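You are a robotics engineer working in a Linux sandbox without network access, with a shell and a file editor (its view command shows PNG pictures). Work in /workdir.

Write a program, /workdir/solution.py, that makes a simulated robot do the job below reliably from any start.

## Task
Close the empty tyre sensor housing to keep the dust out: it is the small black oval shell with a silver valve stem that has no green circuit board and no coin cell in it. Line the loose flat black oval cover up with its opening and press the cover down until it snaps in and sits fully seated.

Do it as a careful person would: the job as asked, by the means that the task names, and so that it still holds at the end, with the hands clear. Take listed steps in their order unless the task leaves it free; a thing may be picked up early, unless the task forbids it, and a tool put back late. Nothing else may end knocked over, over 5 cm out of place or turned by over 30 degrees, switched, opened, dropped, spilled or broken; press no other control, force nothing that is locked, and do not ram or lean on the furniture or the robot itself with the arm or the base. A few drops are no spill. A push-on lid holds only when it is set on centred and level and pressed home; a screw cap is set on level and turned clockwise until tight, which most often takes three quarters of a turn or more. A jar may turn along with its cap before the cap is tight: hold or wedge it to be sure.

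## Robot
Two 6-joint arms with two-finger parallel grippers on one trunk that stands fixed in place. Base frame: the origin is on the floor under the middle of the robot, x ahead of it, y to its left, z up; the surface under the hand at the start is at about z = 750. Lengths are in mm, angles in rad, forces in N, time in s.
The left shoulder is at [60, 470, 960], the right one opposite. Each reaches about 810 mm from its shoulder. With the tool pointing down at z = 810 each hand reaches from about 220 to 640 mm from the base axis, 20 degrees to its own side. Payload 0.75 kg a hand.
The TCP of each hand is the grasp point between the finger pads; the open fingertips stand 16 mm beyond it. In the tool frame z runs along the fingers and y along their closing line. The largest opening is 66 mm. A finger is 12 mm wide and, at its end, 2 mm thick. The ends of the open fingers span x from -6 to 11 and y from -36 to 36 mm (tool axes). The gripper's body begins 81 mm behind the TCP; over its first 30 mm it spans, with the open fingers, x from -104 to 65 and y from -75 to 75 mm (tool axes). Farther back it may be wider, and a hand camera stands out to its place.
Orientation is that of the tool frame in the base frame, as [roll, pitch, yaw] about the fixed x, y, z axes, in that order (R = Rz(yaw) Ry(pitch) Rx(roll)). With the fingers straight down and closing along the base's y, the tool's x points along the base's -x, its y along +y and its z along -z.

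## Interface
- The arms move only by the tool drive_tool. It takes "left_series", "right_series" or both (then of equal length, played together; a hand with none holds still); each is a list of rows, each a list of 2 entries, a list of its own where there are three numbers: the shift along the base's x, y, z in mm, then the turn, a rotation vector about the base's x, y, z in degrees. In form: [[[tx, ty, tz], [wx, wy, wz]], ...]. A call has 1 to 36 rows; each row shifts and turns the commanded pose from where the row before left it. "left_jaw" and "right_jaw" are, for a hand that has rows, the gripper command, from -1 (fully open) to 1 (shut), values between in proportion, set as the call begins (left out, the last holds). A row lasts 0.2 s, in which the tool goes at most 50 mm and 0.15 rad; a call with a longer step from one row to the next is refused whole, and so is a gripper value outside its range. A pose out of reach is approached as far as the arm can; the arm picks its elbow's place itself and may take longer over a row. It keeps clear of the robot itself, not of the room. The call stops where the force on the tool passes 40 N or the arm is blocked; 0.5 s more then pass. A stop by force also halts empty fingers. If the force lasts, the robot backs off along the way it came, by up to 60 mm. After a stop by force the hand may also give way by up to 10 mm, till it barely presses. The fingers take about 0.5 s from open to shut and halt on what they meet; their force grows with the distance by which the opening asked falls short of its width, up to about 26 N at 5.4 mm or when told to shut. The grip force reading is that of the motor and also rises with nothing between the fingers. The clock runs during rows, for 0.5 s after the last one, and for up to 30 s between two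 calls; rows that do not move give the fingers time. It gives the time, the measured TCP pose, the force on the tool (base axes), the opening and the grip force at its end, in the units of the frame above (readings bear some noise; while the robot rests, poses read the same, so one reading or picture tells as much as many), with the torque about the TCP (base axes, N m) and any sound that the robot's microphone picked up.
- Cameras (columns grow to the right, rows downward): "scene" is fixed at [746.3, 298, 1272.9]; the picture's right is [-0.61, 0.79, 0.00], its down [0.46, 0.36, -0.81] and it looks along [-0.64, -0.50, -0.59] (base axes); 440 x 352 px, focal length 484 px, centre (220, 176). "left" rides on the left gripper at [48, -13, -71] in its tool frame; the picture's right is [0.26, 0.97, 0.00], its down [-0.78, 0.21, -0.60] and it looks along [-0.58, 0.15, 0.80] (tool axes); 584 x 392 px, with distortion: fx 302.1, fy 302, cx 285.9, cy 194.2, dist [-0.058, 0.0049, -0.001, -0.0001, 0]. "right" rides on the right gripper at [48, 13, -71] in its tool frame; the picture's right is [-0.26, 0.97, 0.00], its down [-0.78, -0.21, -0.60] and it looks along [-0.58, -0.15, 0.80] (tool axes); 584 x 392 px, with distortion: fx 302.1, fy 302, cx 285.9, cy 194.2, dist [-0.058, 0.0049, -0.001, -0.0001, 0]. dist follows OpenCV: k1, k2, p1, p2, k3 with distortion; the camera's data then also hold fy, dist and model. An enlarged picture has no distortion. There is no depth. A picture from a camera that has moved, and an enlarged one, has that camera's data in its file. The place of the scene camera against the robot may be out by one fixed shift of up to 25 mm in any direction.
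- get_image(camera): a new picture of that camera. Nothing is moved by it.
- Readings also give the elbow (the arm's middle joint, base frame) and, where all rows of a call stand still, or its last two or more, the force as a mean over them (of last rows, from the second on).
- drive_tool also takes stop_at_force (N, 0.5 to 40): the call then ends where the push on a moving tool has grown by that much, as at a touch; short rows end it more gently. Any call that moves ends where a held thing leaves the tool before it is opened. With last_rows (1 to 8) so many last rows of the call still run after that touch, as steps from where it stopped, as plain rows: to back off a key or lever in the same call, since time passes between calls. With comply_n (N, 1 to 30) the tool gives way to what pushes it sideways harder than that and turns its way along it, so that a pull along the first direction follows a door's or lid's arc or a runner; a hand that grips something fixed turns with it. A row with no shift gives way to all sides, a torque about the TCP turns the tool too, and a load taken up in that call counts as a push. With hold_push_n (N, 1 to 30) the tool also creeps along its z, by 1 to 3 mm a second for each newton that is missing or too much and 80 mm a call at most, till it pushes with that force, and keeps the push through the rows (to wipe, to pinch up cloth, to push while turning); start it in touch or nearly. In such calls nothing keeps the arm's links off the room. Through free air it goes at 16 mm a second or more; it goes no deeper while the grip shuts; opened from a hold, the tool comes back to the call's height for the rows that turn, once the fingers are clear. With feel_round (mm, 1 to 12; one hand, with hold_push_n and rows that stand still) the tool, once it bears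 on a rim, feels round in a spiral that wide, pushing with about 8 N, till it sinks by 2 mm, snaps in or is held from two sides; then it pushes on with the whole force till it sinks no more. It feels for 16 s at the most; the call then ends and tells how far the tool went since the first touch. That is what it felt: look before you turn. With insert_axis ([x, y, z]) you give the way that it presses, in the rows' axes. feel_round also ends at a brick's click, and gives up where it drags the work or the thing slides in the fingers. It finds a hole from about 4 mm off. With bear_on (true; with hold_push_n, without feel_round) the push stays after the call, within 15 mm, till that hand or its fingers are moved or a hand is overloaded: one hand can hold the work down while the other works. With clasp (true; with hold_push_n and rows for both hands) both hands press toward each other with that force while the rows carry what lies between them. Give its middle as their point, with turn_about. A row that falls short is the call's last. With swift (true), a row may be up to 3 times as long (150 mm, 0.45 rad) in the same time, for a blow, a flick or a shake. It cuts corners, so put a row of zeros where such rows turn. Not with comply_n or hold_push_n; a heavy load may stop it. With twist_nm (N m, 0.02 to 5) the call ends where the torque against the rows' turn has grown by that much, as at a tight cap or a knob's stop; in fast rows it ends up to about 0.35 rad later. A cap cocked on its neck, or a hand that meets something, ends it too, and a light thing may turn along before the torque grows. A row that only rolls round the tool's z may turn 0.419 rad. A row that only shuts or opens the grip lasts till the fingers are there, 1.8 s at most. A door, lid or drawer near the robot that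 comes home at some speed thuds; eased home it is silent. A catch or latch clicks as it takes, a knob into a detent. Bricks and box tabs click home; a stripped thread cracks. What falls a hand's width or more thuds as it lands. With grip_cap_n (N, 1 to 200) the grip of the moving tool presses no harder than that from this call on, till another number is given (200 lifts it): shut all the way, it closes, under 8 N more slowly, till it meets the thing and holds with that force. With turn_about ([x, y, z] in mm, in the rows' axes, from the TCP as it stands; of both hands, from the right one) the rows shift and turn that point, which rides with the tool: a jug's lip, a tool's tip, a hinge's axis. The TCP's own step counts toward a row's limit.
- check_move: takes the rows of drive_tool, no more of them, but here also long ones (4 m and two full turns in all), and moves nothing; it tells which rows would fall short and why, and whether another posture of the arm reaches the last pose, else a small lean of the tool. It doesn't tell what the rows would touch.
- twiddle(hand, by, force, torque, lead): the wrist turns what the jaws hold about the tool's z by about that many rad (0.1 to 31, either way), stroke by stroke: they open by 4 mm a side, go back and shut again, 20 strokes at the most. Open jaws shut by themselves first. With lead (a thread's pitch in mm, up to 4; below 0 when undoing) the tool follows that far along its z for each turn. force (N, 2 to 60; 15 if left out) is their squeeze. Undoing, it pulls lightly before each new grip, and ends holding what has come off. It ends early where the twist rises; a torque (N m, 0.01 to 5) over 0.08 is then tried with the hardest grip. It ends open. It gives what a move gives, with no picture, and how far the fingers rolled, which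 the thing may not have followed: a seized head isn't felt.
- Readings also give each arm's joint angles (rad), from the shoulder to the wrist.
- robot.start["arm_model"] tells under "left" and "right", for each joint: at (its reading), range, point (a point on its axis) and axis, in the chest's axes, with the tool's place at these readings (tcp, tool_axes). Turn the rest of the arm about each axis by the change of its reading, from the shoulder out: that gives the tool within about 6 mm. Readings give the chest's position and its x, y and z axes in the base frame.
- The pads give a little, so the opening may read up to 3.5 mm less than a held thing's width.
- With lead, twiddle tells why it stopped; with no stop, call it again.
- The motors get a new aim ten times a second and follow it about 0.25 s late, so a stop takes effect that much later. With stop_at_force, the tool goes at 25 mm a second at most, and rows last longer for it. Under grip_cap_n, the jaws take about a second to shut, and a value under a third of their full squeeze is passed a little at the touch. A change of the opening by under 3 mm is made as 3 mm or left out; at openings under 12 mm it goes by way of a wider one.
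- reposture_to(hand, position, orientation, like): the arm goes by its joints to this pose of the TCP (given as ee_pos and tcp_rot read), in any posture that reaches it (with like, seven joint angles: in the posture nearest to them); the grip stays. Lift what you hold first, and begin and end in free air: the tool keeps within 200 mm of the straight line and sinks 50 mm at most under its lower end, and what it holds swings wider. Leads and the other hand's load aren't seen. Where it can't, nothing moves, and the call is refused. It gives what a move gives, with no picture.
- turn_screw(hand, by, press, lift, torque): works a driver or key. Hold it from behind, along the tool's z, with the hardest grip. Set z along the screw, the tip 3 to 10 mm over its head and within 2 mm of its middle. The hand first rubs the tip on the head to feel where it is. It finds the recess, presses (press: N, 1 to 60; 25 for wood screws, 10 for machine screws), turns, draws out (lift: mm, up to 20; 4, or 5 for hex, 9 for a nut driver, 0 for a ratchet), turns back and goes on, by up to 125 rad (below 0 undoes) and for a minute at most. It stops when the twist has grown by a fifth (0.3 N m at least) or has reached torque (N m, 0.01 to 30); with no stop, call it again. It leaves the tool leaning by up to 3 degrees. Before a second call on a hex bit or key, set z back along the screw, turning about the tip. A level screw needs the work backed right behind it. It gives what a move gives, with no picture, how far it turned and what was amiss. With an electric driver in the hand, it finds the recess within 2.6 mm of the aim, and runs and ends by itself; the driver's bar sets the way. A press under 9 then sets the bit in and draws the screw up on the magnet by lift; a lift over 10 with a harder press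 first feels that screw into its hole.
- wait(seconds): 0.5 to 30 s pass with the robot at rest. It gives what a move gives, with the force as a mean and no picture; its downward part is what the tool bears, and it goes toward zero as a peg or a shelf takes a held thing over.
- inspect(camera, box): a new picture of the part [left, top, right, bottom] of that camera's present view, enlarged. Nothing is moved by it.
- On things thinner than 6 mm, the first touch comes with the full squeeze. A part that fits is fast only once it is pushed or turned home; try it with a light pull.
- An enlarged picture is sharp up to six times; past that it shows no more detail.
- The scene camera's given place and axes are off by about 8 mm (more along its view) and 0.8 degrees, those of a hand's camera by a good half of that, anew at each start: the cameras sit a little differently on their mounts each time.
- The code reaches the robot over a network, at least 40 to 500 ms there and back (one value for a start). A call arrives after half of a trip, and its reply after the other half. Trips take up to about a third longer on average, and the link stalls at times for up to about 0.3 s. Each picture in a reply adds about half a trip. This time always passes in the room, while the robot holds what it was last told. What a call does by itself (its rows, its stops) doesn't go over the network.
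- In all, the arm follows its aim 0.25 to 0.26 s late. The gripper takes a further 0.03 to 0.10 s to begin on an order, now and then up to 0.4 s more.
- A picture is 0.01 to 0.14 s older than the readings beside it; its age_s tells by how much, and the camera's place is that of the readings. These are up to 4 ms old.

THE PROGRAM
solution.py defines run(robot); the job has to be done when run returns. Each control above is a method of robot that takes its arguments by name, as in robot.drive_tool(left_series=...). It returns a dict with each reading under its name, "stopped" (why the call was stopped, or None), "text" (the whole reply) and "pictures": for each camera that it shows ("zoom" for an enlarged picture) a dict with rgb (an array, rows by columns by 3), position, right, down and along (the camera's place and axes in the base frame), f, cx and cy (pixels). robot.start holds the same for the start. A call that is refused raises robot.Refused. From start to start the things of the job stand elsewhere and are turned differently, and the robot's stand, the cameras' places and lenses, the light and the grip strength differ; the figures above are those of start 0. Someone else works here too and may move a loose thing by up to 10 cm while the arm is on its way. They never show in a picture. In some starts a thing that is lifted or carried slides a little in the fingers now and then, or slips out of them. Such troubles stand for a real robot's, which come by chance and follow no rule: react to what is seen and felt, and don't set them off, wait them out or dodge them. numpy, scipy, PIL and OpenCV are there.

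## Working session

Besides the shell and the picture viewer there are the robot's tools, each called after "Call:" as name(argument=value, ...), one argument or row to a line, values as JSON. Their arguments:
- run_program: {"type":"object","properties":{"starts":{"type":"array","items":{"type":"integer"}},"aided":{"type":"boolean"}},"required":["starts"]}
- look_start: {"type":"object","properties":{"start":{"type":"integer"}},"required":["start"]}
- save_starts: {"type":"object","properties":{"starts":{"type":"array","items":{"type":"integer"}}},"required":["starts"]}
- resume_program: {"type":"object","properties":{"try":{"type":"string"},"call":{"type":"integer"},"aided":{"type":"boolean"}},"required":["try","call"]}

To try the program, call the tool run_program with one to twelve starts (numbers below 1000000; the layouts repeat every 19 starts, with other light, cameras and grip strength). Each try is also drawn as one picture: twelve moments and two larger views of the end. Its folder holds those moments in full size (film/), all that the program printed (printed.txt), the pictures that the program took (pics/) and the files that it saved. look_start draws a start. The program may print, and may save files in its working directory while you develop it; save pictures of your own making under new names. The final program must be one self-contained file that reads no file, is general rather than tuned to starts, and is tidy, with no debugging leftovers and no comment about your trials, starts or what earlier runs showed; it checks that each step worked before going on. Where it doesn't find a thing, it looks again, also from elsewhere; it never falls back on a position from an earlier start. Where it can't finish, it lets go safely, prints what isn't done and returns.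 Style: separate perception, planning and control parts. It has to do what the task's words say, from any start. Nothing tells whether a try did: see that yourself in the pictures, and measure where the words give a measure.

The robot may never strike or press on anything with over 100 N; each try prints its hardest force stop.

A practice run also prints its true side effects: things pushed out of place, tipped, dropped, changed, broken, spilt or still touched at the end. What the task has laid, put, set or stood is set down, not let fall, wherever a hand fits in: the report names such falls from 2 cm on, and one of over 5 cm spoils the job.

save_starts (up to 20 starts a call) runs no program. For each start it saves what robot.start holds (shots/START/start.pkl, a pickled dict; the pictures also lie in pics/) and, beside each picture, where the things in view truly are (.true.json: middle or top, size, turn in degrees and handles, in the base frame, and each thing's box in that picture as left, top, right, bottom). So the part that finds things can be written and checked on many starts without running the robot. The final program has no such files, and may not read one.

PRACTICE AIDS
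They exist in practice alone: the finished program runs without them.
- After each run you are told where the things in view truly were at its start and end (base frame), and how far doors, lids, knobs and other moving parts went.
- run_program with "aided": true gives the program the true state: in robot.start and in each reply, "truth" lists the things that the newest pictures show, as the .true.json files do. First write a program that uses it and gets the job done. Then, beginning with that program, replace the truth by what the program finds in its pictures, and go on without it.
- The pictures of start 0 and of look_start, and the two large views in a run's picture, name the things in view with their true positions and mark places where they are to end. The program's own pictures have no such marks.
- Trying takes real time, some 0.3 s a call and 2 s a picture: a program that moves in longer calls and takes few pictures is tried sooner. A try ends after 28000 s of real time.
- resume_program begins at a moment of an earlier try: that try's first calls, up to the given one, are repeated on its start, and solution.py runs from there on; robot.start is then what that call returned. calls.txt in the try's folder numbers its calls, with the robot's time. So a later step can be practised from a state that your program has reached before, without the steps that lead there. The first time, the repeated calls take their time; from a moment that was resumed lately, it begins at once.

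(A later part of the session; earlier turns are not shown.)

```bash
cd /workdir && cat src/e_job.py src/f_run.py
```

```text
# ---------------------------------------------------------------- the job

class Job:
    """The steps of the job; one hand works at a time while the other is parked."""

    LOOKOUTS = [(250, 110), (360, 120), (300, 20), (400, 220), (220, 220)]

    def __init__(self, robot):
        self.robot = robot
        self.hands = [Hand(robot, "left"), Hand(robot, "right")]
        self.hand = self.hands[0]
        self.poses = {}
        self.rim = None
        self.home = None
        self.setback = None

    @property
    def closed(self):
        """Whether the cover has snapped in under a press, and has not popped out since."""
        heard = self.hand.heard
        return SEATED_COVER in self.poses and heard.rfind("snap") > heard.rfind("pop")

    # ---- moving between places

    def prepare(self):
        for hand in self.hands:
            hand.anchor()
            self.park(hand)
            hand.mount = locate_camera([hand.start_picture, hand.picture()], hand.mount, hand.opening)

    def park(self, hand):
        self.go_high(hand, upright(250, np.copysign(380, hand.shoulder[1, 3]), 950, 180))

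    def stand_clear(self):
        self.park(self.hand)

    def go_high(self, hand, tips):
        """Go to a pose well over the table with the empty hand wide open; its skew is unknown there."""
        hand.rise(TRANSIT_HEIGHT)
        hand.skew = frame()
        hand.travel(leaning(tips, hand.shoulder), FULL_OPENING)

    def use(self, hand):
        if hand is not self.hand:
            self.stand_clear()
        self.hand = hand

    def closer(self):
        """The hand that is to close the housing."""
        housing, cover, shoulders = self.poses[HOUSING], self.poses[COVER], [hand.shoulder for hand in self.hands]
        return min(self.hands, key=lambda hand: closing_effort(housing, cover, hand.shoulder, shoulders))

    # ---- looking

    def pose(self, part):
        """A part's last measured pose, end for end if need be so that it points the same way as the hand."""
        return aligned(self.poses[part], self.hand.tips[:3, 0])

    def scan(self, wanted):
        """Look for the wanted parts all over the hand's view; gives those that are still missing."""
        hand, seen = self.hand, {}
        table = shift(440, 0, TABLE_HEIGHT + 6)
        for guess in search_ovals(hand.view(hand.picture()), table, (200, 360), range(0, 180, 12), 2.0, 5):
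            view = hand.close_up(30, guess)
            for part in wanted:
                pose = None if part in seen else LOCATE[part](view, guess @ shift(z=part.height - 6), 14)
                if pose is not None:
                    seen[part] = inverse(hand.tips) @ pose
                    break
            if len(seen) == len(wanted):
                break
        if HOUSING in seen:
            housing = hand.level_by(hand.tips @ seen[HOUSING], 1.0)
            self.home = housing if self.home is None else self.home
        self.poses.update({part: level(hand.tips @ pose) for part, pose in seen.items()})
        return [part for part in wanted if part not in seen]

    def survey(self):
        """Look for the empty housing and the cover from as many lookouts as it takes; gives what stays missing."""
        missing = [HOUSING, COVER]
        for x, y in self.LOOKOUTS:
            for hand in sorted(self.hands, key=lambda hand: hand is not self.hand):
                self.use(hand)
                self.go_high(hand, upright(x, np.copysign(y, hand.shoulder[1, 3]), 980, 180))
                missing = self.scan(missing)
                if not missing:
                    return missing
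        return missing

    def sight(self, part, reach):
        """Measure a part from where the hand is, and level the hand by it if it is sure to lie level."""
        hand = self.hand
        view = hand.past_cover(hand.close_up(reach + 5, self.poses[part]))
        pose = LOCATE[part](view, self.poses[part], reach)
        if pose is None:
            raise Missing(f"the {part.name} is not where it was")
        if part is HOUSING and hand.held is None:
            self.rim = learn_rim(view, pose)
        if part is not RESTING_COVER:
            pose = hand.level_by(pose, 1.0 if part is HOUSING or reach > 20 else 0.5)
        self.poses[part] = pose

    def go_over(self, part):
        above = facing(self.poses[part], self.hand.shoulder) @ shift(45, 0, TRANSIT_HEIGHT - part.height)
        self.go_high(self.hand, above)

    def overlook(self, part):
        """Go over a part with the empty hand and measure it from there."""
        self.go_over(part)
        try:
            self.sight(part, 40)
        except Missing:
            if part is HOUSING or self.scan([part]):
                raise
            self.go_over(part)
            self.sight(part, 40)

    # ---- sliding things with the shut fingertips

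    def bear_on(self, place, way=(0, 0, 0)):
        """Set the fingertips lightly on a place, leaning so that they can go on by `way`."""
        hand = self.hand
        hand.settle(shift(z=13) @ leaning(place, hand.shoulder, way), 1.2, 2.5, 1.5)
        hand.land()

    def slide(self, part, spot, way):
        """Set the shut fingertips on a spot in a part's frame, measuring it on the way down, and slide them."""
        hand = self.hand
        for height, reach in ((60, 30), (35, 8)):
            in_view = level(self.pose(part) @ shift(max(spot[0], -15), spot[1]))
            hand.travel(shift(z=height) @ leaning(in_view, hand.shoulder, way), 40)
            self.sight(part, reach)
        hand.grip(0)
        self.bear_on(level(self.pose(part) @ shift(*spot)), way)
        hand.touch(way)
        self.poses[part] = shift(*way) @ self.poses[part]
        hand.withdraw()

    def draw_nearer(self, part):
        """Go over a part, and if need be draw it within reach: the housing by its floor, the cover from behind."""
        for _ in range(3):
            self.overlook(part)
            way = way_in(self.poses[part], self.hand.shoulder)
            if not way.any():
                return
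            self.slide(part, (0, 0, -8) if part is HOUSING else behind(self.pose(part), way), way)
        raise Setback(f"the {part.name} would not come nearer")

    # ---- handling the cover

    def pick_up(self):
        """Take the cover from the table by its long edges, near the end that faces the hand's camera."""
        hand = self.hand
        for height, reach in ((45, 15), (20, 8)):
            hand.travel(self.pose(COVER) @ shift(GRIP_PLACE, 0, height), 39)
            self.sight(COVER, reach)
        for _ in range(3):
            hand.settle(self.pose(COVER) @ shift(GRIP_PLACE, 0, 8), 0.8, 2, 0.5)
            self.sight(COVER, 4)
            if span(hand.tips, self.pose(COVER) @ shift(GRIP_PLACE)) < 1.5:
                break
        hand.land()
        self.sight(COVER, 4)
        if abs(hand.pinch()) > 0.9:
            hand.loosen()
            raise Setback("the fingers missed the cover")
        self.lift(self.pose(COVER))
        self.measure_hold()

    def straddle(self, part, place):
        """Set the open fingers down on both sides of a cover at the housing, `place` along from its middle."""
        hand = self.hand
        for height, reach in ((60, 20), (32, 10)):
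            hand.travel(leaning(level(self.pose(part)) @ shift(place, 0, height), hand.shoulder), 40)
            self.sight(part, reach)
        self.bear_on(level(self.pose(part)) @ shift(place))
        hand.touch()

    def take_off(self, place):
        """Take the cover from on or by the housing. Fingers that shut on the housing climb until they clear its rim."""
        hand = self.hand
        self.straddle(RESTING_COVER, place)
        excess = hand.pinch()
        over_rim = shift(z=HOUSING.height) @ hand.tips
        for _ in range(5):
            if excess < 0.9:
                break
            hand.loosen()
            hand.withdraw()
            hand.settle(shift(z=4) @ over_rim, 1.2, 2, 1.5)
            hand.settle(over_rim, 1.2, 0.3, 1.5)
            excess = hand.pinch()
            over_rim = shift(z=0.6) @ over_rim
        if not -5 < excess < 0.9:
            hand.loosen()
            raise Setback("the fingers missed the cover at the housing")
        self.lift(self.pose(RESTING_COVER))

    def lift(self, cover):
        hand = self.hand
        hand.held = shift((inverse(hand.tips) @ cover)[0, 3], 0, 2)
        hand.withdraw()

    def measure_hold(self):
        """Find how the cover sits in the fingers; its outline shows well only against the table."""
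        hand = self.hand
        held = locate_held_cover(hand.close_up(10, hand.tips @ hand.held), hand.tips, hand.held)
        if held is None or held[2, 2] < np.cos(np.radians(15)):
            raise Setback("the cover sits badly in the fingers")
        hand.held = held

    def holds_fast(self, view):
        """Whether the cover still sits in the fingers as it did."""
        view = view.without(self.poses[HOUSING], hull_of(HOUSING, 1), STEM)
        return not has_slid(view, self.hand.tips @ self.hand.held)

    def carry(self, goal):
        """Take the held cover to carrying height over a pose."""
        hand = self.hand
        above = goal @ inverse(hand.held)
        above[2, 3] = TABLE_HEIGHT + CARRY_HEIGHT
        for pose in carry_path(hand.tips, above):
            hand.travel(leaning(pose, hand.shoulder))

    def put_down(self, margin, hands):
        """Lay the held cover on a spot that these hands reach, `margin` clear of the housing's last known place."""
        hand, shoulders = self.hand, [each.shoulder for each in hands]
        spot = facing(free_spot(self.poses[HOUSING], margin, shoulders, hand.tips), hand.shoulder)
        self.carry(spot)
        hand.travel(spot @ shift(z=14) @ inverse(hand.held))
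        hand.land()
        self.poses[COVER] = level(hand.tips @ hand.held)
        hand.held = None
        hand.grip(40)
        hand.withdraw()

    def fetch(self):
        """Bring the cover within the hand's reach if need be, and pick it up."""
        self.draw_nearer(COVER)
        if clearance(self.poses[HOUSING], self.poses[COVER]) < 5:
            raise Setback("the cover lies too near the housing")
        self.pick_up()

    def find_crowded(self, missing):
        """Look closely for a cover on or by the housing, where either may hide the other; tells if it is too near."""
        if missing == [HOUSING] and span(self.poses[HOUSING], self.poses[COVER]) > 65:
            self.poses[HOUSING] = aligned(self.poses[COVER], self.poses[HOUSING][:3, 0])
        hand, guess = self.hand, self.poses[HOUSING]
        self.go_over(HOUSING)
        view = hand.close_up(75, guess)
        cover = locate_resting_cover(view, guess, 75)
        if cover is None:
            return False
        housing = locate_covered_housing(view, cover, guess)
        if housing is None and HOUSING not in missing:
            raise Missing("the housing is not where it was")
        if housing is None:
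            housing = aligned(hidden_housing(cover), guess[:3, 0])
        self.poses[HOUSING], self.poses[RESTING_COVER] = housing, facing(level(cover), hand.shoulder)
        return clearance(housing, cover) < ELBOW_ROOM

    def separate(self):
        """Get the cover away from the housing: lay it aside, or shove it where the fingers have no room."""
        hand, housing, cover = self.hand, self.poses[HOUSING], self.poses[RESTING_COVER]
        hand.travel(leaning(cover @ shift(z=85), hand.shoulder))
        self.sight(RESTING_COVER, 30)
        place = grip_place(housing, cover)
        if place is None:
            self.slide(RESTING_COVER, *shove(housing, cover))
        else:
            self.take_off(place)
            self.put_down(45, [hand])

    def take_stock(self):
        """Find both parts, and see to it that the cover lies flat on the table with room for the fingers."""
        for _ in range(4):
            missing = self.survey()
            if not missing and clearance(self.poses[HOUSING], self.poses[COVER]) > ELBOW_ROOM:
                return
            if len(self.poses) > 1:
                self.use(self.closer())
                if self.find_crowded(missing):
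                    self.separate()
                    continue
            if missing:
                raise Setback(f"the {missing[0].name} was not found")
            return
        raise Setback("the cover lies too near the housing")

    # ---- closing the housing

    def hover(self, ahead, gap, aside=0):
        """Where the fingertips hold the cover `gap` over the rim, `ahead` of the opening and `aside` from the stem."""
        place = shift(*aside * self.poses[HOUSING][:3, 1]) @ self.pose(HOUSING) @ shift(-ahead)
        return leaning(hovering(place, self.hand.held, gap), self.hand.shoulder)

    def watch(self):
        """Follow the housing's rim past the held cover's end; tells whether the cover still sits as it did."""
        hand = self.hand
        view = hand.close_up(8, self.poses[HOUSING], hand.tips @ hand.held)
        if not self.holds_fast(view):
            return False
        housing = follow_rim(hand.past_cover(view), self.rim, self.poses[HOUSING], 4)
        if housing is not None:
            self.poses[HOUSING] = housing
        return True

    def lined_up(self):
        hand = self.hand
        along, across = misalignment(hand.tips @ hand.held, self.pose(HOUSING))
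        return along < 0.8 and across < 0.6 and abs(hand.tips[2, 3] - self.hover(0, RELEASE_GAP)[2, 3]) < 2.5

    def descend(self):
        """From over the housing, line the cover up just over the opening; tells if it stayed put in the fingers."""
        hand = self.hand
        for ahead, gap in ((12, 17), (2, 12)):
            hand.travel(self.hover(ahead, gap))
            if not self.watch():
                return False
        hand.relax()
        for count in range(1, 81):
            hand.nudge(self.hover(0.3, RELEASE_GAP))
            if self.lined_up() or count % 8 == 0:
                if not self.watch():
                    return False
                if self.lined_up():
                    return True
        raise Setback("the cover would not line up")

    def line_up(self):
        """Carry the held cover to the housing and line it up."""
        hand = self.hand
        self.carry(facing(self.poses[HOUSING], hand.shoulder) @ shift(-35))
        self.sight(HOUSING, 30)
        for _ in range(4):
            hand.travel(self.hover(28, 22))
            if not self.holds_fast(hand.close_up(10, hand.tips @ hand.held)):
                hand.travel(self.hover(28, 22, 40))
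                self.measure_hold()
                hand.travel(self.hover(28, 22))
            self.sight(HOUSING, 10)
            if self.descend():
                return
            hand.travel(self.hover(0, 22))
        raise Setback("the cover keeps sliding in the fingers")

    def set_on(self):
        """Let the cover go, and check that it lies in line with the opening."""
        hand, housing = self.hand, self.pose(HOUSING)
        hand.held = None
        hand.grip(34)
        view = hand.close_up(7, housing)
        spread = [2, 2, 0.01, 0.02, 0.02, 3]
        cover, share = fit_cover(view, housing @ shift(z=COVER.height), spread, (3, 1.5, 0.7, 0.5))
        along, across = misalignment(cover, housing)
        if share < 0.25 or along > 1.55 or across > 1.4 or not looks_plain(view, cover):
            raise Setback("the cover lies askew on the housing")

    def press(self):
        """Press on the cover's middle with the shut fingers, harder by steps, until it snaps in."""
        hand, middle = self.hand, self.pose(HOUSING) @ shift(z=COVER.height)
        hand.travel(shift(z=14) @ hand.tips)
        hand.travel(leaning(middle @ shift(z=20), hand.shoulder), 0)
        hand.heard = ""
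        self.poses[SEATED_COVER] = middle
        self.bear_on(middle)
        added = 0
        while added < 24 and not self.closed:
            hand.press_harder(3)
            added += 3
        hand.press_harder(3)
        hand.press_harder(-added - 3)
        hand.withdraw()
        if not self.closed:
            raise Setback("the cover did not snap in")

    def close_housing(self):
        if self.closed:
            return
        self.take_stock()
        closer = self.closer()
        self.use(closer)
        self.draw_nearer(HOUSING)
        if overreach(self.poses[COVER], closer.shoulder) > SPARE_REACH:
            self.use(min(self.hands, key=lambda hand: overreach(self.poses[COVER], hand.shoulder)))
            self.fetch()
            self.put_down(HANDOVER_ROOM, self.hands)
            self.use(closer)
            self.draw_nearer(HOUSING)
        self.fetch()
        self.line_up()
        self.set_on()
        self.press()

    # ---- leaving the closed housing as it was first seen

    def turn_back(self):
        """If the closed housing has come to lie turned, turn it back on the table by its long sides."""
        hand = self.hand
        for _ in range(3):
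            angle = twist_home(self.poses[SEATED_COVER], self.home)
            if abs(angle) < 20:
                return
            self.straddle(SEATED_COVER, LOW_PLACE)
            hand.grip(0, 7)
            hand.touch(twist=angle)
            self.poses[SEATED_COVER] = self.poses[SEATED_COVER] @ turn(Z, angle)
            hand.grip(50)
            hand.withdraw()
            self.overlook(SEATED_COVER)
        raise Setback("the housing would not turn back")

    def slide_back(self):
        """If the closed housing is out of its place, slide it back by its cover."""
        for _ in range(3):
            way = way_home(self.poses[SEATED_COVER], self.home, self.hand.shoulder)
            if np.linalg.norm(way) < 25:
                return
            self.slide(SEATED_COVER, (0, 0, 0), way)
            self.overlook(SEATED_COVER)
        raise Setback("the housing would not slide back")

    # ---- setbacks

    def recover(self):
        """Get the hand clear after a setback, and lay a cover that is still held where the housing can't be."""
        hand = self.hand
        hand.withdraw()
        if hand.held is not None and hand.opening > 20:
            self.put_down(135 if isinstance(self.setback, Missing) else 45, [hand])
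        hand.held = self.setback = None

    def persist(self, step, attempts):
        """Try a step until it works, recovering after each setback; tells whether it did."""
        for _ in range(attempts):
            try:
                if self.setback is not None:
                    self.recover()
                step()
                return True
            except (Setback, self.robot.Refused) as setback:
                print(f"Setback: {setback}.")
                self.setback = setback
        return False


def run(robot):
    job = Job(robot)
    if job.persist(job.prepare, 3):
        job.persist(job.close_housing, 12)
    if job.closed and not job.persist(job.turn_back, 2):
        print("Not done: the housing is closed, but not turned back as it lay.")
    if job.closed and not job.persist(job.slide_back, 3):
        print("Not done: the housing is closed, but not back in its place.")
    if not job.persist(job.stand_clear, 3):
        print("Not done: the hand could not be parked.")
    if not job.closed:
        print("Not done: the cover is not snapped into the housing.")
```

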